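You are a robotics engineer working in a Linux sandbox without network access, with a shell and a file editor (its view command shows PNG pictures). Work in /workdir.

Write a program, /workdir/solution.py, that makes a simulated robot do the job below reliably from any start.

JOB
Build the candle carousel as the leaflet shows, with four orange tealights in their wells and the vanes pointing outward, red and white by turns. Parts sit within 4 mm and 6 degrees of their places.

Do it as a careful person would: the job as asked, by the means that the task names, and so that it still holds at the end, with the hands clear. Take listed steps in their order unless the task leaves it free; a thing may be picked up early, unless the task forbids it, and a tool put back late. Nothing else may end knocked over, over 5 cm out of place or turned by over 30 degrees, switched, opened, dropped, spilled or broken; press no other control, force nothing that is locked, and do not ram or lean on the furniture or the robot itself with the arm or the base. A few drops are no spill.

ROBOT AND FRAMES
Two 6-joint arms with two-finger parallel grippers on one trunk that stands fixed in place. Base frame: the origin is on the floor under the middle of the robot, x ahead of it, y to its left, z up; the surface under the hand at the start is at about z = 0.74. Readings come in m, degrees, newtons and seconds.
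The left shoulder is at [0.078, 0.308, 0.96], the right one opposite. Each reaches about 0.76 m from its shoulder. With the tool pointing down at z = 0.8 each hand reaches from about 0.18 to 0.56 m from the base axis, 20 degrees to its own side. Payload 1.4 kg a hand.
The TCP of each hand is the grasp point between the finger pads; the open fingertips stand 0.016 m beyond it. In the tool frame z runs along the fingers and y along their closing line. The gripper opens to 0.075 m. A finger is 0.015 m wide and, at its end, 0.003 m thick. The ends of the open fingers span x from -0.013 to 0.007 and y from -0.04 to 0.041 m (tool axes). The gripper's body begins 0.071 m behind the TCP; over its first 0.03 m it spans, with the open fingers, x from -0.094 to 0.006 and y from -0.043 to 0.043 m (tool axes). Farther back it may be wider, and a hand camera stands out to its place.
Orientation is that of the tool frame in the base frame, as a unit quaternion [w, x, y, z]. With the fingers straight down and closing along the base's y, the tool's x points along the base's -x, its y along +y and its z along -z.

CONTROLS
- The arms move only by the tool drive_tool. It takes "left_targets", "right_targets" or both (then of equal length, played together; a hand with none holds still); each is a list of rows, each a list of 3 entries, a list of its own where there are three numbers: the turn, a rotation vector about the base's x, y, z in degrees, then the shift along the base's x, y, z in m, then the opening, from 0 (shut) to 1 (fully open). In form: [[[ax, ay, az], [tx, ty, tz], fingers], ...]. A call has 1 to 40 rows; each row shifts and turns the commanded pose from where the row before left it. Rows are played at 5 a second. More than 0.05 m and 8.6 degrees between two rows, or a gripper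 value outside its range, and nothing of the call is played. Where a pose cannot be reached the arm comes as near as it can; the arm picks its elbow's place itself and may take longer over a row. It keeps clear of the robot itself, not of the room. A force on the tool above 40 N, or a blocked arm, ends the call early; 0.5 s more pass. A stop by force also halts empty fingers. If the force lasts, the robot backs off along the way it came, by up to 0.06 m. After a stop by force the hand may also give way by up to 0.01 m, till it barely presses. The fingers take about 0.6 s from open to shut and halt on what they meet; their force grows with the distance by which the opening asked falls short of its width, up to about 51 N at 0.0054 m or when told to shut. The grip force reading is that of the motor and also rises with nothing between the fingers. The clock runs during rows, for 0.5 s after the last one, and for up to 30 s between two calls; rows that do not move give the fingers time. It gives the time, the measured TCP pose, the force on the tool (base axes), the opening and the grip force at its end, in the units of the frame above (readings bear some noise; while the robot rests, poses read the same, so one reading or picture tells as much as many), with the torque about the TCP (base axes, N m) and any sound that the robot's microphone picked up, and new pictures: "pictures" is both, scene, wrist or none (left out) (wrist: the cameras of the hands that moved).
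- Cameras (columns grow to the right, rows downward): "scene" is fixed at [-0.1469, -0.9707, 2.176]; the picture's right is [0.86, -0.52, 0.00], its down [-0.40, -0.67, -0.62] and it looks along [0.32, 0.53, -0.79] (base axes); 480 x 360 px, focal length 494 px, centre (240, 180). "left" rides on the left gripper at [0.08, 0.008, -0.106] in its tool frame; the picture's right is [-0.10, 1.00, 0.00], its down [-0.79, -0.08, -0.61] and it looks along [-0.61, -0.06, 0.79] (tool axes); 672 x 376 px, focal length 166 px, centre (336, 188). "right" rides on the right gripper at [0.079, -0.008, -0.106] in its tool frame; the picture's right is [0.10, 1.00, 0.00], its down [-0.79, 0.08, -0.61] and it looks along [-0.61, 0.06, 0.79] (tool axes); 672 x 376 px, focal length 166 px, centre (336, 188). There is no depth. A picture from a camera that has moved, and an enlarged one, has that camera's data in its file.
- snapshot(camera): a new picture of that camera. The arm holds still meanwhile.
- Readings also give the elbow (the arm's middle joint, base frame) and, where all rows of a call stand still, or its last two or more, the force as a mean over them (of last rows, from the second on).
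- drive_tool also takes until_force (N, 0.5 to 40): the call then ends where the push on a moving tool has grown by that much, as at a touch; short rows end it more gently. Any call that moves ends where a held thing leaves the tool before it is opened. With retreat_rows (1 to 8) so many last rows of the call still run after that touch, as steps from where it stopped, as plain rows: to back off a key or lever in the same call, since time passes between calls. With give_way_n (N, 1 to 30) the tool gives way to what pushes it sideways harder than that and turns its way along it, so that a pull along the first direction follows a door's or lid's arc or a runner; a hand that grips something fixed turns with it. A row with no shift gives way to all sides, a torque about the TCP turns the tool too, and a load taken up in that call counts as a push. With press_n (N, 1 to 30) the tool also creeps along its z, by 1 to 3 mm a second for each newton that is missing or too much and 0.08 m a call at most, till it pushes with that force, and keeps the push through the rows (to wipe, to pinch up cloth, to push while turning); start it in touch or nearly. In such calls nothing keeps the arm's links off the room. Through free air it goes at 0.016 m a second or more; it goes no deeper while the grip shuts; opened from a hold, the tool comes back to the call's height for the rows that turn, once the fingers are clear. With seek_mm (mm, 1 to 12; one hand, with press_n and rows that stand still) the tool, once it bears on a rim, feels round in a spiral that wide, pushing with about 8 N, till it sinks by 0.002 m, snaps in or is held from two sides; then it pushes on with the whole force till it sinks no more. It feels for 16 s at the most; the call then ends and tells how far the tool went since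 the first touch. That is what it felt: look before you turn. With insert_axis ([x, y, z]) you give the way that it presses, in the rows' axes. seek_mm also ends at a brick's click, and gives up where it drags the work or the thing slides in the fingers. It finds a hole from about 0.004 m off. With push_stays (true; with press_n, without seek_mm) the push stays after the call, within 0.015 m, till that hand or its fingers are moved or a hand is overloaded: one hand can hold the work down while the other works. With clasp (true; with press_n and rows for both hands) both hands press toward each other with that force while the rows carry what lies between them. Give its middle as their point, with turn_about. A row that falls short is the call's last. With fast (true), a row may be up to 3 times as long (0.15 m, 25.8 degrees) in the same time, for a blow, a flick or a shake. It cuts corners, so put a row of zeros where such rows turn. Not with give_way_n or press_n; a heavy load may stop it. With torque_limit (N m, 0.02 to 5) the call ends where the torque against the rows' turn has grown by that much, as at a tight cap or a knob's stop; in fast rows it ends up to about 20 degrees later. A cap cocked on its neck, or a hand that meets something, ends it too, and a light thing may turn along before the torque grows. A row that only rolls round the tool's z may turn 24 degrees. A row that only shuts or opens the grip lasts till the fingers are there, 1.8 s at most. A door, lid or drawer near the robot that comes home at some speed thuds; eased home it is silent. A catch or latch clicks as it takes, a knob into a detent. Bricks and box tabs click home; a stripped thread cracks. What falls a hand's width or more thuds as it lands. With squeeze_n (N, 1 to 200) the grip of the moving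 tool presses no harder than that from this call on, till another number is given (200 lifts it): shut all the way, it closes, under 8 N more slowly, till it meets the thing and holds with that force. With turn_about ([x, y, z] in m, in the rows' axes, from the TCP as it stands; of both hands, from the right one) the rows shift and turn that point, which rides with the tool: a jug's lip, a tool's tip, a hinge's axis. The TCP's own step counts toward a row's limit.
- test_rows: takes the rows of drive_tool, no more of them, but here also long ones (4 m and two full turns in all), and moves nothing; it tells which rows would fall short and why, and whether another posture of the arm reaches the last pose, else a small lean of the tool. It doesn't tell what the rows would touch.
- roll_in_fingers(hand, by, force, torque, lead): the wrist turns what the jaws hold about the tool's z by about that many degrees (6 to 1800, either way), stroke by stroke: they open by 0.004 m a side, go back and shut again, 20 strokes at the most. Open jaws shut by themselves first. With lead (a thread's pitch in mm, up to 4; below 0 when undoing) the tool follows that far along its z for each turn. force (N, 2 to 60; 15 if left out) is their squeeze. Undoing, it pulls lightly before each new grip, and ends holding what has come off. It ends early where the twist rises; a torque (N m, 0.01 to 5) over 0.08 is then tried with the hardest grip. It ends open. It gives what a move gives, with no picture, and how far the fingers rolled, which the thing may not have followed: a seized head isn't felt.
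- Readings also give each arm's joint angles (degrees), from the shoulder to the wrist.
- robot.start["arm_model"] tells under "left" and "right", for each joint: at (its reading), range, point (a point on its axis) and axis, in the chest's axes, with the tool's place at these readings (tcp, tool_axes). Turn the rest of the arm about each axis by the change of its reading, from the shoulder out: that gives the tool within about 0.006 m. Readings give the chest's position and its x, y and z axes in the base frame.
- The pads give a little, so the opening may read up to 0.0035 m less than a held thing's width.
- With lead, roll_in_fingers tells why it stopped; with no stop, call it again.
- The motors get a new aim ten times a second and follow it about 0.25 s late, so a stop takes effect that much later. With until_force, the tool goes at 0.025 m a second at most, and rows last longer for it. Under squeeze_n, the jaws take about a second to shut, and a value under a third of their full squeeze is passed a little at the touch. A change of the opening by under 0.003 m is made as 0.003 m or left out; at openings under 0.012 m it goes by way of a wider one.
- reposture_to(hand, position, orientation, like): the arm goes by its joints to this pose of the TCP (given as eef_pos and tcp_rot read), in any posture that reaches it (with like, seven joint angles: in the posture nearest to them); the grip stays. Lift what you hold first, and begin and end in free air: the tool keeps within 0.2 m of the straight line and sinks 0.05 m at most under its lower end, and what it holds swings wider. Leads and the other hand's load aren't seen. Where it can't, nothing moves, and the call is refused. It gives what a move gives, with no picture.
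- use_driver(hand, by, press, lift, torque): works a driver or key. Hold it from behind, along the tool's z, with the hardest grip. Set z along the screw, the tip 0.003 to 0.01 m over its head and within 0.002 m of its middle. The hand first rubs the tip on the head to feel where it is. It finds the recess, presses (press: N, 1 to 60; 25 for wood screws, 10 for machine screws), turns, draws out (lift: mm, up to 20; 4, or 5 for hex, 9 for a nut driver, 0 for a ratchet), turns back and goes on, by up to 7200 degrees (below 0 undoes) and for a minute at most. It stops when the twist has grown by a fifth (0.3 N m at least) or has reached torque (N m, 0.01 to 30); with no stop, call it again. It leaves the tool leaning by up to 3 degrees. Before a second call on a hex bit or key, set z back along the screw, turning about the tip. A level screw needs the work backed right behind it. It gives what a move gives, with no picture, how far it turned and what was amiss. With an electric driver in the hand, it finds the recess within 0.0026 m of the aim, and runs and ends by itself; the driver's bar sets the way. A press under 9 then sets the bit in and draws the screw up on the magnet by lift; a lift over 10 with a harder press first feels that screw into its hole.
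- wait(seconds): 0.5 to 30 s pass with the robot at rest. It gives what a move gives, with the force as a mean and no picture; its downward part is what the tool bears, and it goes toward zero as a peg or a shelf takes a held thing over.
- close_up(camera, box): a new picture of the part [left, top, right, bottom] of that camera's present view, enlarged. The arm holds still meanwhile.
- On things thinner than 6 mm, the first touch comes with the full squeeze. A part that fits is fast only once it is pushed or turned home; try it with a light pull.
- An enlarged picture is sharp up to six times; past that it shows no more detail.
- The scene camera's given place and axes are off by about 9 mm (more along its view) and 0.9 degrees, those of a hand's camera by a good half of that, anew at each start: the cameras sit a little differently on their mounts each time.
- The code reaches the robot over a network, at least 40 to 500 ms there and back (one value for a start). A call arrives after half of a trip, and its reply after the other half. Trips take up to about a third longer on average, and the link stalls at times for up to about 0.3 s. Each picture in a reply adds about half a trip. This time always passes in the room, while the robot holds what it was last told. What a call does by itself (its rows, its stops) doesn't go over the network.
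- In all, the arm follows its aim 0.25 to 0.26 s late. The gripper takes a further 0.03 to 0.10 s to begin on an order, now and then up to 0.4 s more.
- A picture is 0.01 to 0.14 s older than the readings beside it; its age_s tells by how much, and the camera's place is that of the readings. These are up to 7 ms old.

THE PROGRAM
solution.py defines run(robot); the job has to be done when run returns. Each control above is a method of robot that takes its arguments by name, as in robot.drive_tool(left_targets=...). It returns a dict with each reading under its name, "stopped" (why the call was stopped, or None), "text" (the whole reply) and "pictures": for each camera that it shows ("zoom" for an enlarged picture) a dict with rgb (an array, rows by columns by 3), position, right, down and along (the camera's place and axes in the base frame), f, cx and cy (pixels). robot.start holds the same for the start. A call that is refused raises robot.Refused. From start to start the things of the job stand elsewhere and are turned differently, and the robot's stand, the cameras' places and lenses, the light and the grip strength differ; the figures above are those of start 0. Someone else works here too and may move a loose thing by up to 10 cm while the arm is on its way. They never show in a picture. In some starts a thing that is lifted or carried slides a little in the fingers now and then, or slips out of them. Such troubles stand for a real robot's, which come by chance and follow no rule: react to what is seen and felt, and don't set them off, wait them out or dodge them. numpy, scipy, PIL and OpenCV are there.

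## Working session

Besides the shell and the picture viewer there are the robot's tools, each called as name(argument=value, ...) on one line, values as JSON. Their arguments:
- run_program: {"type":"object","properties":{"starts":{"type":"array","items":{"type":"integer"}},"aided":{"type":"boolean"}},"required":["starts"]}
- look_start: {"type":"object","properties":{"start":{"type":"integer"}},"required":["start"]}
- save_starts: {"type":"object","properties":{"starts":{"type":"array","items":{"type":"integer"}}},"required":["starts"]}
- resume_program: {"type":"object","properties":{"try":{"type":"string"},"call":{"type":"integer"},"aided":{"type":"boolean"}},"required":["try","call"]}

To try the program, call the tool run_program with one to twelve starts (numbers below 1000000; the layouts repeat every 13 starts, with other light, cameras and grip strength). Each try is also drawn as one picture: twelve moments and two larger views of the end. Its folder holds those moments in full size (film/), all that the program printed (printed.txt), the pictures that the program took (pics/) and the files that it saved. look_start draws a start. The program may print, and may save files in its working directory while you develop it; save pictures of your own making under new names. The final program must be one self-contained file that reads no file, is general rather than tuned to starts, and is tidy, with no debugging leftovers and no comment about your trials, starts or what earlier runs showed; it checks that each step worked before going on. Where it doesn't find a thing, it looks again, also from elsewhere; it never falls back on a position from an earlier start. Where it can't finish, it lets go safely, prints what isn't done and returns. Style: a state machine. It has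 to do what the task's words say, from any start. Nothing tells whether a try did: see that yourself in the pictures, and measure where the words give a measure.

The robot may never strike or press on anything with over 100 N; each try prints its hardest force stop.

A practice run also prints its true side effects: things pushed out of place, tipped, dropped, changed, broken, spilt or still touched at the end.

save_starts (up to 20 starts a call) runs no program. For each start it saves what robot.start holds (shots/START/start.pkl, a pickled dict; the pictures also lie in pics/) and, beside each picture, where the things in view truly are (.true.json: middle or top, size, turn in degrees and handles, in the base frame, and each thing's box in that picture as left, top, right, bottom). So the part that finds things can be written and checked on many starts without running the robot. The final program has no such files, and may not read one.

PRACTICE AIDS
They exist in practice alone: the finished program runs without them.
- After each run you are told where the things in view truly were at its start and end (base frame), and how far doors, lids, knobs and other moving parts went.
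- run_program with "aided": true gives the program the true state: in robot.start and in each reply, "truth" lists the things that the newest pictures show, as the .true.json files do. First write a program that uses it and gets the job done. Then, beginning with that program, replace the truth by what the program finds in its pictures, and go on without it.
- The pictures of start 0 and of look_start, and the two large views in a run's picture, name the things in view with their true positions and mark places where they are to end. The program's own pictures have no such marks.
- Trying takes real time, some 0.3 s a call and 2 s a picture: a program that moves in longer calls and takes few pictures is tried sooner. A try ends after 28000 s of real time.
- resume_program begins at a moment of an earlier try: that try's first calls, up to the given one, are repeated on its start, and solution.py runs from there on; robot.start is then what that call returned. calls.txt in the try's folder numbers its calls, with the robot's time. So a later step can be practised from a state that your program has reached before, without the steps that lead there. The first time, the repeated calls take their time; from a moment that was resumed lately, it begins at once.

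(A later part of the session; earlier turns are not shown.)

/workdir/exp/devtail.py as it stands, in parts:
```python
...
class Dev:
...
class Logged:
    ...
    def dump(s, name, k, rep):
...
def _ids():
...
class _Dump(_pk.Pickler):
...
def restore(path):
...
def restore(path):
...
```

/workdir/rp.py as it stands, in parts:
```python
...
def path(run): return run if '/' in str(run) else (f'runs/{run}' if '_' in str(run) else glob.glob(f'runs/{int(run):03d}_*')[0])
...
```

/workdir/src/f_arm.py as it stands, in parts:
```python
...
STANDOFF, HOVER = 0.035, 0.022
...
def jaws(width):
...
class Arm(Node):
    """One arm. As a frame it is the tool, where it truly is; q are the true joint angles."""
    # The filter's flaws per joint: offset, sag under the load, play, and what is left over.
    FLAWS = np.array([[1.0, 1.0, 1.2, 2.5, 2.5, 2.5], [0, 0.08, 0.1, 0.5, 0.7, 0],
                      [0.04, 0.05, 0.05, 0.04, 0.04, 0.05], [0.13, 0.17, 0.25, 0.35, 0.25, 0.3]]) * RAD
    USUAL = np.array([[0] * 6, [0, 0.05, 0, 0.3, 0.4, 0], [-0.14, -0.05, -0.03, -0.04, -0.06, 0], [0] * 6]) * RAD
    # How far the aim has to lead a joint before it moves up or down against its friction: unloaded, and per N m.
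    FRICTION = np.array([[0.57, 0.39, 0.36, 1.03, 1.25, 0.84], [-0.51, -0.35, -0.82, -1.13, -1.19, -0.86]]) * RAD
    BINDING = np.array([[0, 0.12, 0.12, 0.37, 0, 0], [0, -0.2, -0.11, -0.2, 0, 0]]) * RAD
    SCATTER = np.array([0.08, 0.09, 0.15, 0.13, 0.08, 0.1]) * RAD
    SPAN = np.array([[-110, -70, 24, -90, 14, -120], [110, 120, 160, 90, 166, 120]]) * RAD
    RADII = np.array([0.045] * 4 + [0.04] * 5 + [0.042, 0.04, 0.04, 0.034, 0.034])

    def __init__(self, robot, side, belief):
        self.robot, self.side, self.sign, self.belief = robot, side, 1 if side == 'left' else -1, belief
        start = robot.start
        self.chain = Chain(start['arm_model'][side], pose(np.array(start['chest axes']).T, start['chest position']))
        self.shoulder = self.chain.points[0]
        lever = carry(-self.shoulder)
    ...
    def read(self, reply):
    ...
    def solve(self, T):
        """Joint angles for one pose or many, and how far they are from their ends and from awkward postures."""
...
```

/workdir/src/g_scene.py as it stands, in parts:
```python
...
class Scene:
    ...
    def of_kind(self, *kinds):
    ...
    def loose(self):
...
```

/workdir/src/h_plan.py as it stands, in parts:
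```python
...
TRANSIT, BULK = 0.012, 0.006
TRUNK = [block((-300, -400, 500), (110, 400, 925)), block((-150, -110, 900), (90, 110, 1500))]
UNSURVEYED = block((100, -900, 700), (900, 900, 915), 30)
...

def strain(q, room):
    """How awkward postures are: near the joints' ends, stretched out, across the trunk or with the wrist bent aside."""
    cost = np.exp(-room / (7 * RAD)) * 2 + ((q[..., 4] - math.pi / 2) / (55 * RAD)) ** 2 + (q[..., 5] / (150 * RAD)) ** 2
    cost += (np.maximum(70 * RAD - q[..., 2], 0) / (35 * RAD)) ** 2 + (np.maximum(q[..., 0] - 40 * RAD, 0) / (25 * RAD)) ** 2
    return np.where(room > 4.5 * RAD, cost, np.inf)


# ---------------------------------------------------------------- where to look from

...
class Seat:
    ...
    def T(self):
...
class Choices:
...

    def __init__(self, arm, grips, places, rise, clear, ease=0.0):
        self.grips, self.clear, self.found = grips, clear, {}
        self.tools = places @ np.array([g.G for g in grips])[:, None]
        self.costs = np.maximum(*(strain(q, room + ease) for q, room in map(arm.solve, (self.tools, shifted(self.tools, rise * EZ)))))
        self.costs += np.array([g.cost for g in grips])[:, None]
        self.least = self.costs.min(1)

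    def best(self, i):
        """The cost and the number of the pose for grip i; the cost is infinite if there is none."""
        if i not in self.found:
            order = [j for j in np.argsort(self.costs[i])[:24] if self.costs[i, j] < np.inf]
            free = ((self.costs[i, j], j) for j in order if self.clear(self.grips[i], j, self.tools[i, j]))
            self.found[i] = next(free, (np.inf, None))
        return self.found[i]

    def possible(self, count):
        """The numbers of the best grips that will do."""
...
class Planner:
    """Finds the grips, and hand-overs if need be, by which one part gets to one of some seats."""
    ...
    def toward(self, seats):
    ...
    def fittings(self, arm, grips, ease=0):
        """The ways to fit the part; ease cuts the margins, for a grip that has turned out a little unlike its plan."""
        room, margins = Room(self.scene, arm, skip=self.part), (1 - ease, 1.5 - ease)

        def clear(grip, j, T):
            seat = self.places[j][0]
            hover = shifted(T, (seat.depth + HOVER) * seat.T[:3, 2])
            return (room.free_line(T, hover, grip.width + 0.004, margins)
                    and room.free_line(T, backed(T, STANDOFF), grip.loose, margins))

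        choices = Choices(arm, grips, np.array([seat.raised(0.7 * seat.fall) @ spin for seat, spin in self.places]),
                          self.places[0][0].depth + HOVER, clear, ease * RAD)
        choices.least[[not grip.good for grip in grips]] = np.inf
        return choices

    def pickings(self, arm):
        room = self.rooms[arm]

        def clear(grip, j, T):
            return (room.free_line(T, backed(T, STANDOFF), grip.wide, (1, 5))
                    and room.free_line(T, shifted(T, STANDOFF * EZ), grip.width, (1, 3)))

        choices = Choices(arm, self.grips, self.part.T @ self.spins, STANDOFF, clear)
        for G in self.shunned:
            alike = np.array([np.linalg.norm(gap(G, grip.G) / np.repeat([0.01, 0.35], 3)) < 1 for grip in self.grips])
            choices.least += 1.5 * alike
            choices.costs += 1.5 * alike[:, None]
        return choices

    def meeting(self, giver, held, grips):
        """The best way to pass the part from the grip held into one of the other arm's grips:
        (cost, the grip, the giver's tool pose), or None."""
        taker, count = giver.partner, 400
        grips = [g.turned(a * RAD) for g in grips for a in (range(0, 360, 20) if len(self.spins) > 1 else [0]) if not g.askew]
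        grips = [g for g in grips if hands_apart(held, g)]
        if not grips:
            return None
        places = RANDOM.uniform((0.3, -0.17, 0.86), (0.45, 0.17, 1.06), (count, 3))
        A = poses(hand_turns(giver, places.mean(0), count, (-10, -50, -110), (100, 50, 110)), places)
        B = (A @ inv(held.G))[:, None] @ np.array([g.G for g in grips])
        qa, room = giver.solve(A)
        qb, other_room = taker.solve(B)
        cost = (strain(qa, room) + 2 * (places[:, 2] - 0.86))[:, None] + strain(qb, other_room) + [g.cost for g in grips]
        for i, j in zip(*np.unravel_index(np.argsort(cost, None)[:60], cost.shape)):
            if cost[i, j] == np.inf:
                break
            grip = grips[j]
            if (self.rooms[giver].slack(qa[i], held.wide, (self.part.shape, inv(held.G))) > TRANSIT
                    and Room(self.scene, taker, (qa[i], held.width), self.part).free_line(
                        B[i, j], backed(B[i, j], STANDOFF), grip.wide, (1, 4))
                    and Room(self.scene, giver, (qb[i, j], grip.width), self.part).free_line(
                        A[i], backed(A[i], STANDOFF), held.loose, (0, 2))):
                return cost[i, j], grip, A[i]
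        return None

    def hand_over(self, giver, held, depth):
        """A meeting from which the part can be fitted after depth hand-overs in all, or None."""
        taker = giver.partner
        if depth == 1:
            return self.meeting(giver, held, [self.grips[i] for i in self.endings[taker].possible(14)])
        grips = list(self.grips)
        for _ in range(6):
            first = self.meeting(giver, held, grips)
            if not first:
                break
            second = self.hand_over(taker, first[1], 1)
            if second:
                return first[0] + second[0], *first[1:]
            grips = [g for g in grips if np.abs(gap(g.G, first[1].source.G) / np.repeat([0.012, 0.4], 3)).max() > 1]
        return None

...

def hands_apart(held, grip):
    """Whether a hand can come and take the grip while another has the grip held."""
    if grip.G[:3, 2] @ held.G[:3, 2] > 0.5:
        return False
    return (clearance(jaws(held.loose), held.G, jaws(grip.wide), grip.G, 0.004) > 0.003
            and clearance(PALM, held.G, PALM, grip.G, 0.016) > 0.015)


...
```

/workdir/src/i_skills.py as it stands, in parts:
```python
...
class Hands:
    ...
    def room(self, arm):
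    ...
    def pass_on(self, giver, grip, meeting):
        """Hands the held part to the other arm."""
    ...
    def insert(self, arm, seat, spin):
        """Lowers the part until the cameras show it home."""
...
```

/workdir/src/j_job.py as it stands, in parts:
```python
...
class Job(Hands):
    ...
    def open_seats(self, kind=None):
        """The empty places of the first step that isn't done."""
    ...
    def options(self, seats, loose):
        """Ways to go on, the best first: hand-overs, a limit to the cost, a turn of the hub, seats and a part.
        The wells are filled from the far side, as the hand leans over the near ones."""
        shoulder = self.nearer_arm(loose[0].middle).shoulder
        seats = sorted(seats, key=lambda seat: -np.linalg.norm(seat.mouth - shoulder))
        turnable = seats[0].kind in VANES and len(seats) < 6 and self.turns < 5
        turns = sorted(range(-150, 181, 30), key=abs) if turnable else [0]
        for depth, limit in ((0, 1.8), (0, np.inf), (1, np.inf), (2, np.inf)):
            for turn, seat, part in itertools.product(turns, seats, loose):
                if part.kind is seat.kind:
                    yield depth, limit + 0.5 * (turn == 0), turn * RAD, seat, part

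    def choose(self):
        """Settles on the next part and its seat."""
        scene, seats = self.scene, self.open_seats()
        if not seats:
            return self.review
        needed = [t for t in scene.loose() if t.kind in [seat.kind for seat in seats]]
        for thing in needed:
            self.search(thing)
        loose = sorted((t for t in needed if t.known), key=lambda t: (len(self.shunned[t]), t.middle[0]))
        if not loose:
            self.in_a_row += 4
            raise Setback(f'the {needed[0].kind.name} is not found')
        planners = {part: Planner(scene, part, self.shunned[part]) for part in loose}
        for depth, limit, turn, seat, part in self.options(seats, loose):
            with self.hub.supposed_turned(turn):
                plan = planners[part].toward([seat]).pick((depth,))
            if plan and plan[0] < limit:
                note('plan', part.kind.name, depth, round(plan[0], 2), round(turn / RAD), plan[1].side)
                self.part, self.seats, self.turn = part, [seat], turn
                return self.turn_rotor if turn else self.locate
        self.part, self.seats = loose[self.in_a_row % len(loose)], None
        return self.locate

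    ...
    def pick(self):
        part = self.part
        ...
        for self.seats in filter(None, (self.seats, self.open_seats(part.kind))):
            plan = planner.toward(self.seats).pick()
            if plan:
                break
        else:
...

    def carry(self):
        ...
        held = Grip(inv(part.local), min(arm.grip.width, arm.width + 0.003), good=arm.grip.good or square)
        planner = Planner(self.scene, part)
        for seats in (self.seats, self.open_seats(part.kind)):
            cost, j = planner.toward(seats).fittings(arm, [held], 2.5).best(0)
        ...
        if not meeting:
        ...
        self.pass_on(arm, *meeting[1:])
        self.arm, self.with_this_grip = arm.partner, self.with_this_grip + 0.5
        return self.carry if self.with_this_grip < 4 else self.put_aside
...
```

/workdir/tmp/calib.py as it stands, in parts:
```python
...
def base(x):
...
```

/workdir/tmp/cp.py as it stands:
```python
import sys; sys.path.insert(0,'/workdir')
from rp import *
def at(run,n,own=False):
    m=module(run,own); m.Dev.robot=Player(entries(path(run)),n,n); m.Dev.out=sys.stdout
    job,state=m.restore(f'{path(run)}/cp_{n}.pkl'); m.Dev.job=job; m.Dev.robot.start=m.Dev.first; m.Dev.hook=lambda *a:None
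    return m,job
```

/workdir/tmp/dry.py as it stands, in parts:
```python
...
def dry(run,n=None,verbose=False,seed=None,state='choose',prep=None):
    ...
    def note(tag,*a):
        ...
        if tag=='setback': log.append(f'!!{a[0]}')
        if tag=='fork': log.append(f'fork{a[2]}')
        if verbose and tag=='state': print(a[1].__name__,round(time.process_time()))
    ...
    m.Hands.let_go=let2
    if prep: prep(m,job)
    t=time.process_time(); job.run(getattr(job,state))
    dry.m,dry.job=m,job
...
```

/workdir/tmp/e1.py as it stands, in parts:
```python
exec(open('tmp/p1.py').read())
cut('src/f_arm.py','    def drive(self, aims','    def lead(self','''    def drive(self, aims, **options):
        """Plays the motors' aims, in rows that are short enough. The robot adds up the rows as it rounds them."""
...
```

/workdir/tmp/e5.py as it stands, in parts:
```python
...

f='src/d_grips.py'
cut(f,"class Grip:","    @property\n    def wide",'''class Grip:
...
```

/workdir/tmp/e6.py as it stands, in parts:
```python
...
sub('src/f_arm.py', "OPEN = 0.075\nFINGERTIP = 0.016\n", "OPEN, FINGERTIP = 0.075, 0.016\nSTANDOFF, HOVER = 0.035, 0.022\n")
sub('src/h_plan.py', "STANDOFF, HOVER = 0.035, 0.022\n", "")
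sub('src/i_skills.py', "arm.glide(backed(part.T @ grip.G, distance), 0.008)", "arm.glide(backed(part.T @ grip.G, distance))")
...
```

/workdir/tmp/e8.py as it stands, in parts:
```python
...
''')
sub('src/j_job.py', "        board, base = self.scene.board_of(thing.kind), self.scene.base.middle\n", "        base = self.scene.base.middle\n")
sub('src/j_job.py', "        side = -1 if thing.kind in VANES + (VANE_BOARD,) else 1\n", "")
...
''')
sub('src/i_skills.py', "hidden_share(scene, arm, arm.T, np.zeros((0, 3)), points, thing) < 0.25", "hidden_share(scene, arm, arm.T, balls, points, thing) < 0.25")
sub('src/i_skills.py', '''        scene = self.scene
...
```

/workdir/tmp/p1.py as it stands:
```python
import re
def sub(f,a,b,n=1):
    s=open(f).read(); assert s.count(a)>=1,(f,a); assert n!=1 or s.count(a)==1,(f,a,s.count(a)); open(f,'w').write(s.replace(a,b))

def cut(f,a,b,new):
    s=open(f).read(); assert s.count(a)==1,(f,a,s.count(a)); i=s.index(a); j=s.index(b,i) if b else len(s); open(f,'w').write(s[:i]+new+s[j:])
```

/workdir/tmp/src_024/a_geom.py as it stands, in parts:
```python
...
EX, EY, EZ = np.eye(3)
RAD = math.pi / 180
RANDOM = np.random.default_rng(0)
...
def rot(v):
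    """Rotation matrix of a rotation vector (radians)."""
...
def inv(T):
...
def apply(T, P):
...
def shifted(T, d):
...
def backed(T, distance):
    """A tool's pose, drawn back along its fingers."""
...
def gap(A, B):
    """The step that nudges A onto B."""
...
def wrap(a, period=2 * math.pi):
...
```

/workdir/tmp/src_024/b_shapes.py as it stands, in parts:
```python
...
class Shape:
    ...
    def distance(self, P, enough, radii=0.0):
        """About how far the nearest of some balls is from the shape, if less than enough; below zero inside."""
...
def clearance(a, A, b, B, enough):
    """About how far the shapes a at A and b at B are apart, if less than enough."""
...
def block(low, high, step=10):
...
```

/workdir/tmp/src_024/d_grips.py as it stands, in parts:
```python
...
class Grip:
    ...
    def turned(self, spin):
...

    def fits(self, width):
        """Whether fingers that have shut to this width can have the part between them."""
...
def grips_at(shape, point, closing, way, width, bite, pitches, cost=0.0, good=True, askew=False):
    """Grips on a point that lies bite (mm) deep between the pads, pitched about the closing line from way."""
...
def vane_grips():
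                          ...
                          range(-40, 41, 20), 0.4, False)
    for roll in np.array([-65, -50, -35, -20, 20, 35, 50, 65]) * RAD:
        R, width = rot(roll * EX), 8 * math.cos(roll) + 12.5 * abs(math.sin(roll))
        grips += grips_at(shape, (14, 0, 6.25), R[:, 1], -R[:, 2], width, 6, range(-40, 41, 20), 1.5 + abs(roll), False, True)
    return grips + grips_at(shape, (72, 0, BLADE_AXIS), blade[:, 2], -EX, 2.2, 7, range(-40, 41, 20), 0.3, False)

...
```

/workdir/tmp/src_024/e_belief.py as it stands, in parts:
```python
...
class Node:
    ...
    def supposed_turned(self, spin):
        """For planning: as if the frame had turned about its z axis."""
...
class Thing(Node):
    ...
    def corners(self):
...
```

```bash
cd /workdir && cat > tmp/e2.py <<'E'
exec(open('tmp/p1.py').read())
H='src/h_plan.py'; J='src/j_job.py'; I='src/i_skills.py'
sub(H,"TRUNK = [block((-300, -400, 500), (110, 400, 925)), block((-150, -110, 900), (90, 110, 1500))]",
"""TRUNK = [block((-100, -560, 700), (182, 560, 840), 50), block((-100, -400, 800), (115, 400, 935), 50),
         block((-150, -110, 900), (90, 110, 1500), 50)]""")
sub('src/f_arm.py','[[-110, -70, 24, -90, 14, -120], [110, 120, 160, 90, 166, 120]]','[[-110, -70, 27, -90, 14, -120], [110, 120, 160, 90, 166, 120]]')
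cut(H,'def strain(q, room):','# ---------------------------------------------------------------- where to look','''def strain(q, room, care=1.0):
    """How awkward postures are: near the joints' ends, across the trunk, with the wrist bent aside, or stretched out,
    which counts by the care that the work takes, since a stretched arm follows small steps poorly."""
    turn, _, elbow, _, aside, roll = np.moveaxis(q / RAD, -1, 0)
    cost = np.exp(-room / (7 * RAD)) * 2 + (np.maximum(turn - 40, 0) / 25) ** 2 + ((aside - 90) / 55) ** 2
    cost += (roll / 150) ** 2 + care * (np.maximum(70 - elbow, 0) / 30) ** 2
    return np.where(room > 4.5 * RAD, cost, np.inf)


''')
cut(H,'    def __init__(self, arm, grips, places, rise','    def best(self, i)','''    def __init__(self, arm, grips, places, rise, clear, care, ease=0.0):
        self.grips, self.clear, self.found = grips, clear, {}
        self.tools = places @ np.array([g.G for g in grips])[:, None]
        ends = map(arm.solve, (self.tools, shifted(self.tools, rise * EZ)))
        self.costs = np.maximum(*(strain(q, room + ease, care) for q, room in ends)) + [[g.cost] for g in grips]
        self.least = self.costs.min(1)

''')
sub(H,"self.places[0][0].depth + HOVER, clear, ease * RAD)","self.places[0][0].depth + HOVER, clear, 5, ease * RAD)")
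sub(H,"self.part.T @ self.spins, STANDOFF, clear)","self.part.T @ self.spins, STANDOFF, clear, 1.5)")
cut(H,'    def meeting(self, giver','        places = RANDOM.uniform((0.3, -0.17','''    def meeting(self, giver, held, prices):
        """The best way to pass the part from the grip held into one of the other arm's grips, which have their prices:
        (cost, the grip, the giver's tool pose), or None."""
        taker, count = giver.partner, 400
        spins = range(0, 360, 20) if len(self.spins) > 1 else [0]
        grips = [g for g in (g.turned(a * RAD) for g in prices for a in spins if not g.askew) if hands_apart(held, g)]
        if not grips:
            return None
''')
sub(H,"+ strain(qb, other_room) + [g.cost for g in grips]","+ strain(qb, other_room)\n        cost += [prices[g.source] + 1 for g in grips]")
cut(H,'        taker = giver.partner\n        if depth == 1:','def hands_apart','''        ends = self.endings[giver.partner]
        if depth == 1:
            return self.meeting(giver, held, {self.grips[i]: ends.best(i)[0] for i in ends.possible(14)})
        grips = self.grips
        for _ in range(6):
            first = self.meeting(giver, held, {g: g.cost for g in grips})
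            if not first:
                break
            second = self.hand_over(giver.partner, first[1], 1)
            if second:
                return first[0] + second[0], *first[1:]
            grips = [g for g in grips if not g.resembles(first[1].source.G)]
        return None

    def pick(self, depth):
        """The cost, the arm and the grip with which to take the part up for depth hand-overs, or None."""
        options = []
        for arm, picks in self.starts.items():
            ends = self.endings[arm]
            least = picks.least + (0 if depth else ends.least)
            for i in picks.possible(6 // depth) if depth else np.argsort(least):
                if least[i] >= min([np.inf] + [option[0] for option in options]):
                    break
                cost, j = picks.best(i)
                if cost < np.inf:
                    grip = self.grips[i].turned(j * 10 * RAD)
                    rest = self.hand_over(arm, grip, depth) if depth else ends.best(i)
                    options += [(cost + rest[0], arm, grip)] if rest and rest[0] < np.inf else []
        return min(options, key=lambda option: option[0], default=None)


def cheapest(plan_for):
    """The plan that costs least; more hand-overs are only tried while they might pay."""
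    best = None
    for depth in range(3):
        if not best or best[0] > 1 + 2 * depth:
            best = min(filter(None, (best, plan_for(depth))), key=lambda plan: plan[0], default=None)
    return best


''')
sub(H,"alike = np.array([np.linalg.norm(gap(G, grip.G) / np.repeat([0.01, 0.35], 3)) < 1 for grip in self.grips])","alike = np.array([grip.resembles(G) for grip in self.grips])")
sub('src/d_grips.py','    def fits(self, width):','''    def resembles(self, G):
        return np.linalg.norm(gap(G, self.G) / np.repeat([0.013, 0.42], 3)) < 1

    def fits(self, width):''')
sub(J,"for depth, limit in ((0, 1.8), (0, np.inf), (1, np.inf), (2, np.inf)):","for depth, limit in ((0, 1.8), (0, 3.3), (1, 4.5), (0, 5), (1, 6.5), (2, 7.5), (0, 99), (1, 99), (2, 99)):")
cut(J,"        planners = {part: Planner","            if plan and plan[0] < limit","""        planners, plans = {part: Planner(scene, part, self.shunned[part]) for part in loose}, {}
        for depth, limit, turn, seat, part in self.options(seats, loose):
            if (depth, turn, seat, part) not in plans:
                with self.hub.supposed_turned(turn):
                    plans[depth, turn, seat, part] = planners[part].toward([seat]).pick(depth)
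            plan = plans[depth, turn, seat, part]
""")
sub(J,"plan = planner.toward(self.seats).pick()","plan = cheapest(planner.toward(self.seats).pick)")
cut(J,"        planner = Planner(self.scene, part)\n        for seats in","        self.arm, self.with_this_grip = arm.partner","""        planner = Planner(self.scene, part).toward(self.seats)

        def plan_for(depth):
            if depth:
                return planner.hand_over(arm, held, depth)
            cost, j = planner.fittings(arm, [held], 2.5).best(0)
            return (cost, None, planner.places[j]) if held.good and cost < np.inf else None

        plan = cheapest(plan_for)
        if not plan and self.seats != self.open_seats(part.kind):
            self.seats = self.open_seats(part.kind)
            return self.carry
        if not plan:
            return self.put_aside
        note('carry', round(plan[0], 2), 'hand over' if plan[1] else 'fit')
        if not plan[1]:
            self.seat, self.spin = plan[2]
            return self.fit
        self.pass_on(arm, *plan[1:])
""")
E
./py tmp/e2.py && ./py build.py dev && sed -i "s/if tag=='fork': log.append(f'fork{a\[2\]}')/if tag=='fork': log.append(f'fork{a[2]}')\n        if tag=='enter': log.append(f'[{a[0].side[0]}{a[0].q[2]*57.3:.0f}]')/" tmp/dry.py && (./py tmp/dry.py 024_start7 024_start4 024_start10 > tmp/o1.txt 2>&1 & ./py tmp/dry.py 024_start0 024_start8 > tmp/o2.txt 2>&1; wait; cat tmp/o1.txt tmp/o2.txt)
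```

```text
dev 2556 lines
Not in place: white vane, finial (no grip is found for the white vane).
024_start7 teali:d0,c0.91,t0 [l58] teali:d0,c1.8,t0 [l73] teali:d0,c0.02,t0 [l79] teali:d0,c2.41,t0 [l54] spind:d0,c0.13,t0 [l80] tree:d0,c0.44,t0 [l66] hub:d0,c0.29,t0 [l69] white:d0,c1.38,t0 [r58] white:d0,c2.83,t-60 fork-46 white:d0,c3.14,t0 [r59] red v:d0,c2.81,t-60 fork-60 red v:d0,c3.09,t0 [r57] red v:d2,c6.72,t0 [r69] red v:d2,c6.49,t-60 fork-60 red v:d2,c13.35,t-60 fork-60 red v:d2,c10.09,t0 !!no grip is found for the red vane red v:d2,c9.18,t30 fork30 red v:d2,c7.94,t0 !!no grip is found for the red vane red v:d2,c9.34,t0 !!the red vane had to be laid down red v:d2,c6.37,t-30 fork-30 red v:d0,c1.98,t-30 fork-30 red v:d0,c2.15,t0 [l56] !!no grip is found for the white vane x15 | moves 243 cpu 60
Not in place: red vane, red vane, finial (no grip is found for the red vane).
024_start4 teali:d0,c1.84,t0 [l85] teali:d0,c0.02,t0 [l85] teali:d0,c0.02,t0 [l98] teali:d0,c0.04,t0 [l127] spind:d0,c0.02,t0 [l102] tree:d1,c3.54,t0 [r70] hub:d0,c0.16,t0 [l105] white:d2,c6.49,t0 [r76] red v:d2,c6.26,t0 [l98] white:d0,c2.12,t30 fork30 white:d0,c2.24,t0 [r69] white:d2,c7.05,t-60 fork-60 white:d2,c5.82,t-60 fork-60 white:d2,c5.71,t0 [r74] !!no grip is found for the red vane x15 | moves 220 cpu 212
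The carousel is built.
024_start10 teali:d0,c0.32,t0 [l70] teali:d0,c0.04,t0 [l86] teali:d0,c0.02,t0 [l102] teali:d0,c0.02,t0 [l115] spind:d0,c0.02,t0 [l103] tree:d1,c9.34,t0 [r93] hub:d0,c0.05,t0 [l76] white:d0,c4.99,t0 [r44] white:d0,c1.52,t-60 fork-60 white:d0,c1.54,t0 [r71] white:d2,c5.71,t0 [r59] red v:d2,c7.44,t0 [l74] red v:d2,c6.23,t0 [r73] red v:d2,c7.12,t120 fork110 red v:d2,c6.08,t30 fork30 red v:d2,c6.46,t0 [r60] finia:d0,c0.02,t0 [l88] | moves 217 cpu 100
Not in place: tealight, spindle, tree, hub, red vane, white vane, red vane, white vane, red vane, white vane, finial (no grip is found for the tealight).
024_start0 teali:d0,c1.11,t0 [l74] teali:d0,c1.27,t0 [l70] teali:d0,c0.05,t0 [l74] !!no grip is found for the tealight x15 | moves 61 cpu 98
Not in place: red vane, finial (no grip is found for the red vane).
024_start8 teali:d0,c1.79,t0 [l90] teali:d0,c0.06,t0 [l95] teali:d0,c0.02,t0 [l98] teali:d0,c0.02,t0 [l119] spind:d0,c0.02,t0 [l106] tree:d1,c3.12,t0 [r80] hub:d0,c0.03,t0 [l95] white:d0,c0.92,t0 [l101] red v:d0,c0.8,t0 [l77] white:d0,c2.47,t0 [r52] red v:d0,c3.3,t30 fork30 red v:d0,c2.97,t30 fork30 red v:d0,c2.78,t0 [r55] white:d0,c2.84,t60 fork60 white:d0,c2.78,t0 [r55] !!no grip is found for the red vane x15 | moves 195 cpu 27
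```

```bash
cd /workdir && cat > tmp/e3.py <<'E'
exec(open('tmp/p1.py').read())
sub('tmp/dry.py',"    if prep: prep(m,job)\n","""    if state=='choose':
        done=set()
        for l in open(path(run)+'/notes.txt'):
            if 'state PICK' in l and int(l.split()[0])>n:
                other,_=m.restore(f'{path(run)}/cp_{l.split()[0]}.pkl'); i=other.scene.things.index(other.part)
                t=sc.things[i]
                if i not in done and not t.seat and (not t.known or np.linalg.norm(t.middle-other.part.middle)<0.12):
                    t.local=sc.base.T@m.inv(other.scene.base.T)@other.part.T; t.known=True; done.add(i)
        job.MOST_IN_A_ROW=3
    if prep: prep(m,job)
""")
E
./py tmp/e3.py; (./py tmp/dry.py 024_start7 024_start4 > tmp/o1.txt 2>&1 & ./py tmp/dry.py 024_start0 024_start8 024_start10 > tmp/o2.txt 2>&1; wait; cat tmp/o1.txt tmp/o2.txt | sed -E 's/teali:[^ ]* \[[a-z0-9]*\] //g')
```

```text
Not in place: white vane, finial (no grip is found for the white vane).
024_start7 spind:d0,c0.13,t0 [l80] tree:d0,c0.44,t0 [l66] hub:d0,c0.28,t0 [l69] red v:d0,c2.1,t0 [r63] white:d0,c1.62,t0 [r58] white:d0,c1.39,t-120 fork-48 white:d0,c1.76,t-60 fork-60 white:d0,c2.13,t0 [r54] red v:d2,c7.09,t0 [r67] red v:d2,c8.41,t120 fork91 red v:d2,c9.11,t30 fork30 !!no grip is found for the white vane red v:d2,c16.66,t90 fork90 red v:d2,c12.57,t0 !!no grip is found for the red vane red v:d2,c9.88,t-60 fork-60 red v:d2,c15.74,t60 fork60 !!no grip is found for the white vane [r73] !!no grip is found for the white vane x4 | moves 211 cpu 98
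Not in place: red vane, red vane, finial (no grip is found for the red vane).
024_start4 spind:d0,c0.02,t0 [l102] tree:d1,c3.51,t0 [r70] hub:d0,c0.13,t0 [l105] white:d2,c5.07,t0 [r76] red v:d2,c5.3,t0 [r75] white:d2,c5.22,t30 fork26 white:d2,c5.41,t0 [r65] white:d2,c6.06,t-60 fork-60 white:d2,c7.12,t0 [r55] !!no grip is found for the red vane x4 | moves 190 cpu 118
Not in place: red vane, finial (no grip is found for the red vane).
024_start0 spind:d0,c0.14,t0 [l76] tree:d0,c0.45,t0 [r97] hub:d0,c0.32,t0 [l65] red v:d0,c2.13,t0 [r71] white:d0,c1.69,t0 [r63] white:d2,c5.3,t0 [r65] red v:d2,c6.18,t0 [r52] white:d2,c7.13,t0 [r63] !!no grip is found for the red vane x4 | moves 170 cpu 30
Not in place: red vane, finial (no grip is found for the red vane).
024_start8 teali:d0,c0.02,t0 !!the right arm finds no place to look from [l98] teali:d0,c0.02,t0 !!the right arm finds no place to look from [l119] spind:d0,c0.02,t0 [l106] tree:d1,c3.06,t0 [r80] hub:d0,c0.03,t0 [l79] white:d0,c1.13,t0 [l99] red v:d0,c1.08,t0 [l100] white:d0,c2.52,t0 [r52] red v:d2,c6.64,t0 [r60] white:d2,c6.85,t60 fork60 white:d2,c6.03,t30 fork30 white:d2,c6.47,t30 fork30 white:d2,c5.44,t0 [r55] !!no grip is found for the red vane x4 | moves 186 cpu 45
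Not in place: red vane, finial (no grip is found for the red vane).
024_start10 spind:d0,c0.02,t0 [l103] tree:d1,c7.45,t0 [r98] hub:d0,c0.05,t0 [l76] white:d0,c2.22,t0 [r77] white:d0,c1.56,t-30 fork-30 white:d0,c0.56,t-30 fork-30 white:d0,c0.59,t0 [r70] red v:d2,c7.71,t0 [l75] red v:d2,c6.15,t0 [r79] white:d2,c6.45,t60 fork60 white:d2,c7.41,t0 [r51] !!no grip is found for the red vane x4 | moves 196 cpu 63
```

```bash
cd /workdir && cat > tmp/d3.py <<'E'
import sys; sys.path.insert(0,'/workdir/tmp')
from dry import *
import pickle,os
np.set_printoptions(precision=2,suppress=True,linewidth=200)
def leftover(run):
    f=f'/workdir/tmp/left_{run}.pkl'
    m,_=at(run,0)
    if not os.path.exists(f):
        dry(run); m,job=dry.m,dry.job
        with open(f,'wb') as o:
            d=m._Dump(o); d.ids=m._ids(); d.dump((job,'choose',m.RANDOM.bit_generator.state,m.Dev.first))
        m,_=at(run,0)
    job,_=m.restore(f); return m,job
if __name__=='__main__':
  for run in sys.argv[1:]:
    m,job=leftover(run); sc=job.scene
    for t in sc.loose():
        if t.kind in m.VANES:
            board=sc.of_kind(m.VANE_BOARD)[0]; B=m.inv(board.T)@t.T
            print(run,t.kind.name,'mid',t.middle*1e3,'x',t.T[:3,0],'z',t.T[:3,2],'on board',m.apply(B,t.shape.middle)*1e3,'lowest',t.corners[:,2].min()*1e3)
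            p=m.Planner(sc,t).toward(job.open_seats(t.kind) or job.steps[4][:1])
            for arm,ch in p.starts.items():
                print('   ',arm.side,'reach',np.isfinite(ch.least).sum(),'free',[(i,round(ch.best(i)[0],1),'A' if p.grips[i].askew else 'G' if p.grips[i].good else '') for i in ch.possible(12)],'ends',len(p.endings[arm].possible(14)))
E
(./py tmp/d3.py 024_start7 024_start0 024_start8 > tmp/o1.txt 2>&1 & ./py tmp/d3.py 024_start4 024_start10 > tmp/o2.txt 2>&1; wait; cat tmp/o1.txt tmp/o2.txt | grep -v -E "teali|Not in" | sed 's/np.int64//g; s/np.float64//g')
```

```text
024_start7 white vane mid [ 578.69 -310.33  765.5 ] x [-0.02 -1.   -0.03] z [-0.02 -0.03  1.  ] on board [ 80.2  -55.83  17.06] lowest 750.9376491498381
    left reach 0 free [] ends 2
    right reach 43 free [] ends 4
024_start0 red vane mid [ 578.92 -323.76  750.38] x [-0.99  0.1  -0.11] z [-0.15 -0.44  0.88] on board [108.34  11.24   1.2 ] lowest 739.5437931638353
    left reach 0 free [] ends 0
    right reach 27 free [] ends 8
024_start8 red vane mid [ 624.07 -114.17  747.84] x [ 0.12 -0.99 -0.11] z [-0.51  0.03 -0.86] on board [173.27  51.29  -1.18] lowest 738.3511250801225
    left reach 9 free [] ends 8
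    right reach 13 free [] ends 0
024_start4 red vane mid [617.07 -75.98 744.13] x [-0.32 -0.94 -0.12] z [ 0.67 -0.32  0.67] on board [155.53  62.88  -4.08] lowest 735.3805510571358
    left reach 12 free [] ends 14
    right reach 16 free [] ends 0
024_start4 red vane mid [ 617.21 -311.81  763.44] x [-0.14  0.93  0.33] z [-0.96 -0.05 -0.28] on board [ 153.12 -172.93   15.22] lowest 742.6479819026521
    left reach 0 free [] ends 14
    right reach 20 free [((126), (0.9), '')] ends 0
024_start10 red vane mid [ 540.42 -127.08  746.53] x [-0.1   0.97 -0.2 ] z [-0.53  0.12  0.84] on board [131.77 112.32  -2.06] lowest 739.5823786446213
    left reach 25 free [] ends 8
    right reach 76 free [] ends 0
```

```bash
cd /workdir && cat > tmp/d4.py <<'E'
import sys; sys.path.insert(0,'/workdir/tmp')
from d3 import *
from collections import Counter
def why(m,sc,t,arm,g):
    T=t.T@g.G; out={}
    for nm,sh,ex in (('jaws',m.jaws(g.wide),0),('palm',m.PALM,m.BULK)):
        out[nm+'-table']=m.apply(T,sh.corners)[:,2].min()-m.TABLE-ex
        for o in sc.things:
            if o.known and o is not t: out[nm+'-'+o.kind.name]=m.clearance(sh,T,o.shape,o.T,0.03)-ex
    k=min(out,key=out.get); return k,round(out[k]*1e3,1)
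for run in sys.argv[1:]:
    m,job=leftover(run); sc=job.scene
    for t in sc.loose():
        if t.kind in m.VANES:
            p=m.Planner(sc,t); print(run,t.kind.name,t.middle*1e3,len(p.grips))
            for arm,ch in p.starts.items():
                R=[(why(m,sc,t,arm,p.grips[i]),i) for i in np.flatnonzero(np.isfinite(ch.least))]
                R.sort(key=lambda r:-r[0][1])
                print('   ',arm.side,len(R),'free',len(ch.possible(30)),[(w[0],float(w[1]),int(i),'A' if p.grips[i].askew else '',round(float(ch.least[i]),1)) for w,i in R[:4]])
E
./py tmp/d4.py 024_start7 024_start0 024_start8 024_start4 024_start10
```

```text
024_start7 white vane [ 578.69 -310.33  765.5 ] 223
    left 0 free 0 []
    right 43 free 0 [('jaws-vane board', 6.7, 119, '', 2.9), ('jaws-vane board', 6.4, 118, '', 3.6), ('jaws-vane board', 6.3, 94, '', 2.9), ('jaws-vane board', 5.8, 120, '', 3.6)]
024_start0 red vane [ 578.92 -323.76  750.38] 223
    left 0 free 0 []
    right 27 free 0 [('jaws-vane board', 5.9, 86, '', 1.4), ('jaws-vane board', 0.6, 27, '', 0.8), ('jaws-vane board', 0.2, 201, 'A', 2.2), ('jaws-vane board', -0.7, 119, '', 1.1)]
024_start8 red vane [ 624.07 -114.17  747.84] 223
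    left 9 free 0 [('palm-vane board', -13.1, 144, '', 3.5), ('palm-vane board', -14.0, 145, '', 0.9), ('palm-table', -34.3, 162, 'A', 3.0), ('palm-table', -36.6, 163, 'A', 4.1)]
    right 13 free 0 [('palm-vane board', -11.6, 140, '', 0.8), ('palm-vane board', -13.1, 144, '', 1.6), ('palm-vane board', -14.0, 145, '', 2.8), ('palm-table', -14.4, 141, '', 1.0)]
024_start4 red vane [617.07 -75.98 744.13] 223
    left 12 free 0 [('jaws-table', -4.1, 123, '', 1.2), ('jaws-table', -4.2, 122, '', 3.4), ('jaws-table', -5.2, 124, '', 1.1), ('jaws-table', -5.4, 125, '', 2.1)]
    right 16 free 0 [('jaws-table', -3.2, 211, 'A', 3.9), ('jaws-table', -5.4, 125, '', 0.7), ('palm-vane board', -10.5, 207, 'A', 3.7), ('palm-vane board', -11.8, 212, 'A', 2.9)]
024_start4 red vane [ 617.21 -311.81  763.44] 223
    left 0 free 0 []
    right 20 free 1 [('jaws-table', 5.9, 125, '', 1.3), ('jaws-table', 5.2, 126, '', 0.9), ('jaws-table', 4.4, 122, '', 1.6), ('jaws-table', 4.0, 127, '', 1.1)]
024_start10 red vane [ 540.42 -127.08  746.53] 223
    left 25 free 0 [('jaws-vane board', -2.8, 119, '', 3.4), ('jaws-vane board', -3.2, 87, '', 0.5), ('jaws-vane board', -4.4, 56, '', 2.8), ('palm-base', -5.6, 120, '', 0.6)]
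    right 76 free 0 [('jaws-vane board', 0.9, 199, 'A', 3.5), ('jaws-vane board', 0.6, 197, 'A', 5.3), ('jaws-vane board', 0.2, 200, 'A', 5.6), ('jaws-vane board', -0.6, 95, '', 0.7)]
```

```bash
cd /workdir && cat > tmp/d5.py <<'E'
import sys; sys.path.insert(0,'/workdir/tmp')
from d3 import *
def breakdown(m,room,q,width):
    T,balls=room.arm.balls(q); out={'balls-table':(balls[:,2]-m.Arm.RADII).min()-m.TABLE-m.BULK}
    for nm,sh,ex in (('jaws',m.jaws(width),0),('palm',m.PALM,m.BULK)):
        out[nm+'-table']=m.apply(T,sh.corners)[:,2].min()-m.TABLE-ex
        out[nm+'-self']=sh.distance(m.apply(m.inv(T),balls[:7]),0.05,m.Arm.RADII[:7])-m.BULK
        for i,(o,O,more) in enumerate(room.solids[:None if ex else room.sure]): out[f'{nm}-{i}{"Y" if i>=room.sure else ""}@{(room.middles[i]*100).round()}']=m.clearance(sh,T,o,O,0.03)-ex-more
    for i,(o,O,more) in enumerate(room.solids): out[f'balls-{i}{"Y" if i>=room.sure else ""}@{(room.middles[i]*100).round()}']=o.distance(m.apply(m.inv(O),balls),0.03,m.Arm.RADII)-m.BULK
    k=min(out,key=out.get); return f'{k} {out[k]*1e3:.1f}'
if __name__=='__main__':
  for run,ids in (('024_start7',(119,118,94,120)),('024_start0',(86,27)),('024_start4',(125,122,127))):
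    m,job=leftover(run); sc=job.scene
    t=[t for t in sc.loose() if t.kind in m.VANES][-1]; p=m.Planner(sc,t); arm=sc.arms[1]
    for i in ids:
        g=p.grips[i]; T=t.T@g.G
        print(run,i,'z',T[:3,2],'y',T[:3,1],arm.solve(T)[0]/m.RAD,*[breakdown(m,p.rooms[arm],arm.solve(X)[0],g.wide) for X in (T,m.backed(T,m.STANDOFF),m.shifted(T,m.STANDOFF*m.EZ))],sep=' | ')
E
./py tmp/d5.py
```

```text
024_start7 | 119 | z | [ 0.03  0.29 -0.96] | y | [-1.    0.02 -0.02] | [  0.76  66.54  44.68  67.05  72.9  -88.05] | balls-18@[ 1.  0. 87.] -1.0 | balls-18@[ 1.  0. 87.] 0.4 | balls-18@[ 1.  0. 87.] 0.1
024_start7 | 118 | z | [ 0.02  0.03 -1.  ] | y | [-1.    0.02 -0.02] | [  6.08  68.6   41.38  68.6   88.02 -82.81] | balls-18@[ 1.  0. 87.] -3.2 | balls-18@[ 1.  0. 87.] -1.8 | balls-18@[ 1.  0. 87.] -2.3
024_start7 | 94 | z | [ 0.02  0.03 -1.  ] | y | [ 1.   -0.02  0.02] | [-3.58 67.44 44.42 67.08 87.81 87.52] | balls-18@[ 1.  0. 87.] -2.0 | balls-18@[ 1.  0. 87.] -0.2 | balls-18@[ 1.  0. 87.] -0.6
024_start7 | 120 | z | [ 0.03  0.53 -0.85] | y | [-1.    0.02 -0.02] | [ -4.5   68.93  42.05  69.99  57.85 -94.01] | palm-20Y@[ 72. -61.  78.] -9.7 | balls-18@[ 1.  0. 87.] -3.9 | balls-18@[ 1.  0. 87.] -2.3
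024_start0 | 86 | z | [ 0.4   0.4  -0.82] | y | [0.04 0.89 0.45] | [-11.87  69.33  50.41  40.39  61.83   1.33] | balls-18@[ 1.  0. 87.] -1.2 | balls-18@[ 1.  0. 87.] 4.9 | balls-18@[ 1.  0. 87.] 1.9
024_start0 | 27 | z | [ 0.4   0.4  -0.82] | y | [0.04 0.89 0.45] | [-11.96  66.84  55.63  37.71  61.8    1.24] | jaws-2@[ 47. -33.  75.] 0.6 | balls-18@[ 1.  0. 87.] 7.2 | balls-18@[ 1.  0. 87.] 4.7
024_start4 | 125 | z | [ 0.28  0.1  -0.96] | y | [0.96 0.05 0.28] | [-10.57  66.21  55.93  43.51  81.38  76.91] | palm-20Y@[ 69. -50.  78.] -3.1 | balls-18@[ 1.  0. 87.] 8.8 | balls-18@[ 1.  0. 87.] 6.2
024_start4 | 122 | z | [ 0.25  0.35 -0.9 ] | y | [-0.96 -0.05 -0.28] | [ -6.39  63.1   60.02  44.47  67.63 -99.67] | palm-20Y@[ 69. -50.  78.] -9.0 | balls-18@[ 1.  0. 87.] 10.8 | balls-18@[ 1.  0. 87.] 9.3
024_start4 | 127 | z | [ 0.28 -0.41 -0.87] | y | [0.96 0.05 0.28] | [ -0.05  60.47  66.19  36.14 114.07  86.9 ] | palm-20Y@[ 69. -50.  78.] -5.4 | balls-18@[ 1.  0. 87.] 13.9 | balls-18@[ 1.  0. 87.] 12.1
```

View /workdir/runs/024_start8/film/11_1870s.png

```text
The path /workdir/runs/024_start8/film/11_1870s.png does not exist. Please provide a valid path.
```

```bash
cd /workdir && ls runs/024_start8/film shots | head -40; ./py - <<'E'
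import cv2,glob,numpy as np
fs=[sorted(glob.glob(f'/workdir/runs/024_start{s}/film/*'))[0] for s in (0,4,8,10)]
ims=[cv2.imread(f) for f in fs]; print(ims[0].shape)
ims=[cv2.resize(i,(720,540)) for i in ims]
cv2.imwrite('/workdir/tmp/m.png',np.vstack([np.hstack(ims[:2]),np.hstack(ims[2:])]))
E
```

```text
runs/024_start8/film:
00_0s.png
01_58s.png
02_102s.png
03_184s.png
04_269s.png
05_423s.png
06_592s.png
07_862s.png
08_1014s.png
09_1262s.png
10_1476s.png
11_1769s.png

shots:
0
1
10
1004
11
12
13
14
17
2
21
26
3
4
5
55555
6
7
8
9
(400, 640, 3)
```

View /workdir/tmp/m.png

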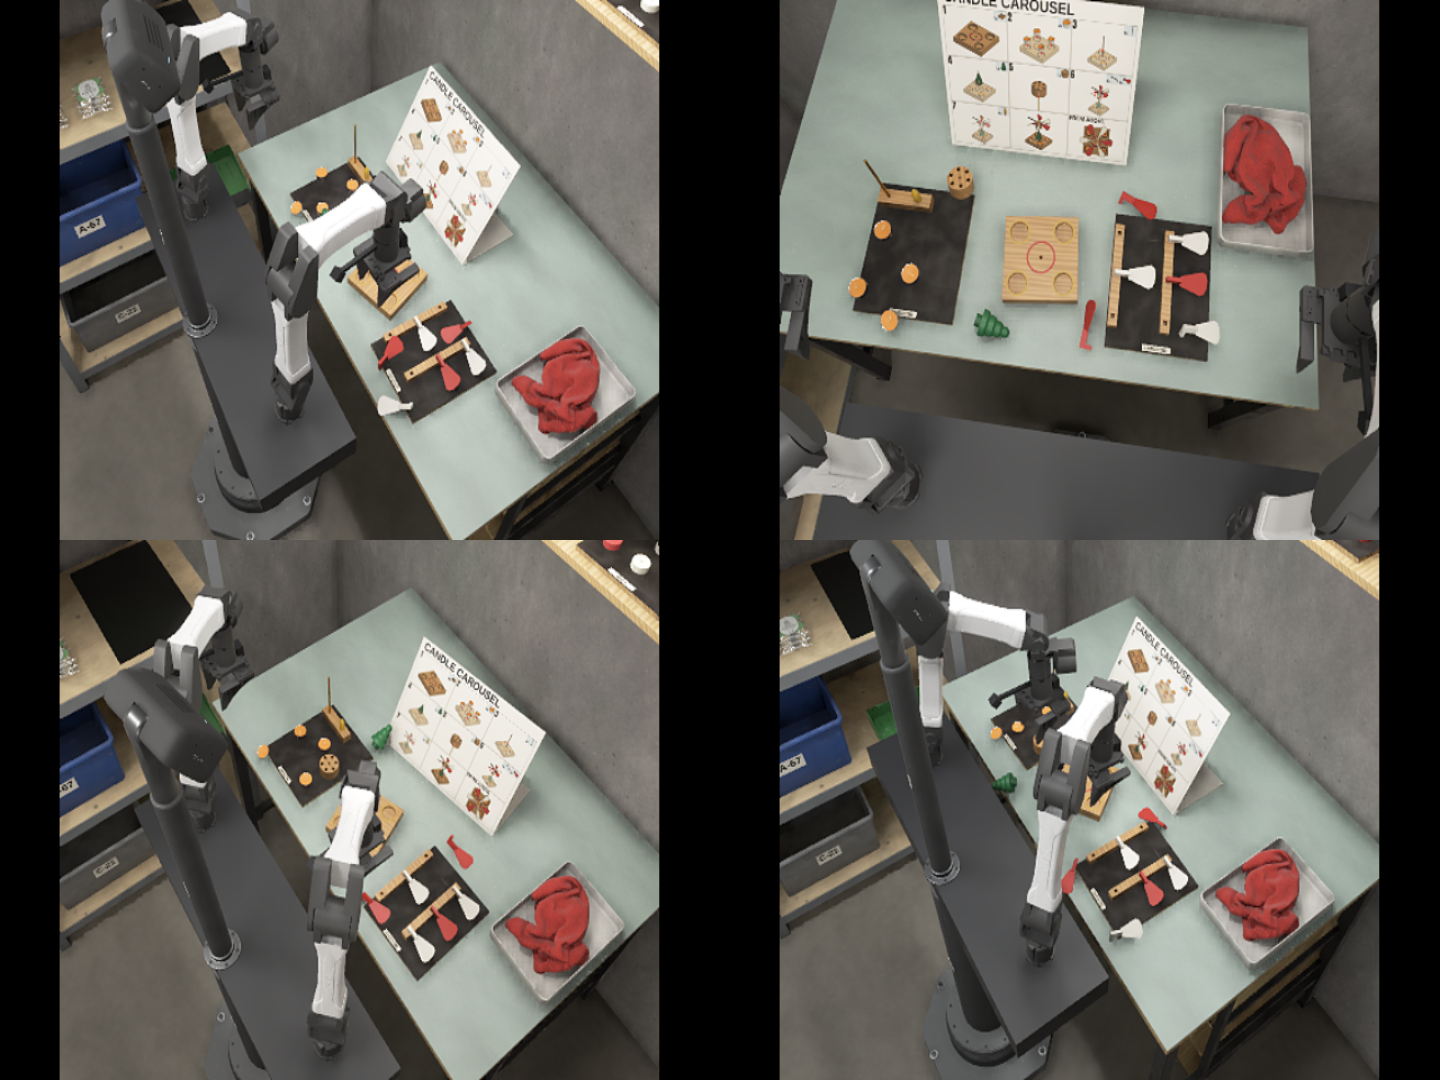

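```bash
cd /workdir && cat > tmp/e4.py <<'E'
exec(open('tmp/p1.py').read())
sub('src/h_plan.py',"block((-100, -400, 800), (115, 400, 935), 50)","block((-100, -360, 800), (110, 360, 905), 50)")
cut('src/d_grips.py',"    for roll in np.array([-65","    return grips + grips_at(shape, (72",'''    grips += grips_at(shape, (0, 0, -9.5), EX, EZ, 8, 3, range(-60, 61, 15), 0.8, False)
    for roll in [a * RAD for a in range(0, 360, 15) if a % 90]:
        R, width = rot(roll * EX), 8 * abs(math.cos(roll)) + 12.5 * abs(math.sin(roll))
        cost = 1.2 + abs(wrap(roll, math.pi / 2))
        for bite, more in ((6, 0), (3.5, 0.8)):
            grips += grips_at(shape, (14, 0, 6.25), R[:, 1], -R[:, 2], width, bite, range(-60, 61, 20), cost + more, False, True)
''')
E
./py tmp/e4.py; ./py build.py dev; ./py tmp/d4.py 024_start7 024_start0 024_start8 024_start4 024_start10 | grep -v "left 0"
```

```text
dev 2559 lines
024_start7 white vane [ 578.69 -310.33  765.5 ] 420
    right 76 free 17 [('jaws-vane board', 6.7, 119, '', 2.9), ('jaws-vane board', 6.4, 118, '', 3.6), ('jaws-vane board', 6.3, 94, '', 2.9), ('jaws-vane board', 5.8, 120, '', 3.6)]
024_start0 red vane [ 578.92 -323.76  750.38] 420
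    right 51 free 1 [('jaws-vane board', 5.9, 86, '', 1.4), ('jaws-vane board', 0.8, 208, 'A', 2.5), ('jaws-vane board', 0.6, 27, '', 0.8), ('jaws-vane board', 0.1, 199, 'A', 1.7)]
024_start8 red vane [ 624.07 -114.17  747.84] 420
    left 23 free 0 [('palm-vane board', -13.1, 144, '', 3.5), ('palm-vane board', -14.0, 145, '', 0.9), ('palm-vane board', -20.3, 326, 'A', 3.3), ('palm-table', -20.4, 317, 'A', 2.6)]
    right 47 free 1 [('jaws-table', 15.1, 175, '', 2.6), ('jaws-table', -0.7, 301, 'A', 5.4), ('jaws-table', -4.6, 304, 'A', 3.2), ('palm-table', -6.7, 302, 'A', 4.8)]
024_start4 red vane [617.07 -75.98 744.13] 420
    left 33 free 0 [('jaws-table', -4.1, 123, '', 1.2), ('jaws-table', -4.2, 122, '', 3.4), ('jaws-table', -5.2, 124, '', 1.1), ('jaws-table', -5.4, 125, '', 2.1)]
    right 44 free 0 [('jaws-table', -3.2, 246, 'A', 2.4), ('jaws-table', -5.2, 240, 'A', 1.6), ('jaws-table', -5.4, 125, '', 0.7), ('palm-vane board', -8.1, 224, 'A', 5.9)]
024_start4 red vane [ 617.21 -311.81  763.44] 420
    right 47 free 1 [('jaws-table', 5.9, 125, '', 1.3), ('jaws-table', 5.2, 126, '', 0.9), ('jaws-table', 4.4, 122, '', 1.6), ('jaws-table', 4.0, 127, '', 1.1)]
024_start10 red vane [ 540.42 -127.08  746.53] 420
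    left 50 free 0 [('jaws-vane board', -2.8, 119, '', 3.4), ('jaws-vane board', -3.2, 87, '', 0.5), ('jaws-vane board', -4.4, 56, '', 2.8), ('palm-base', -5.6, 120, '', 0.6)]
    right 114 free 3 [('jaws-vane board', 2.1, 206, 'A', 3.1), ('jaws-vane board', 1.8, 202, 'A', 3.4), ('jaws-vane board', 1.4, 207, 'A', 3.7), ('jaws-vane board', 1.0, 205, 'A', 3.3)]
```

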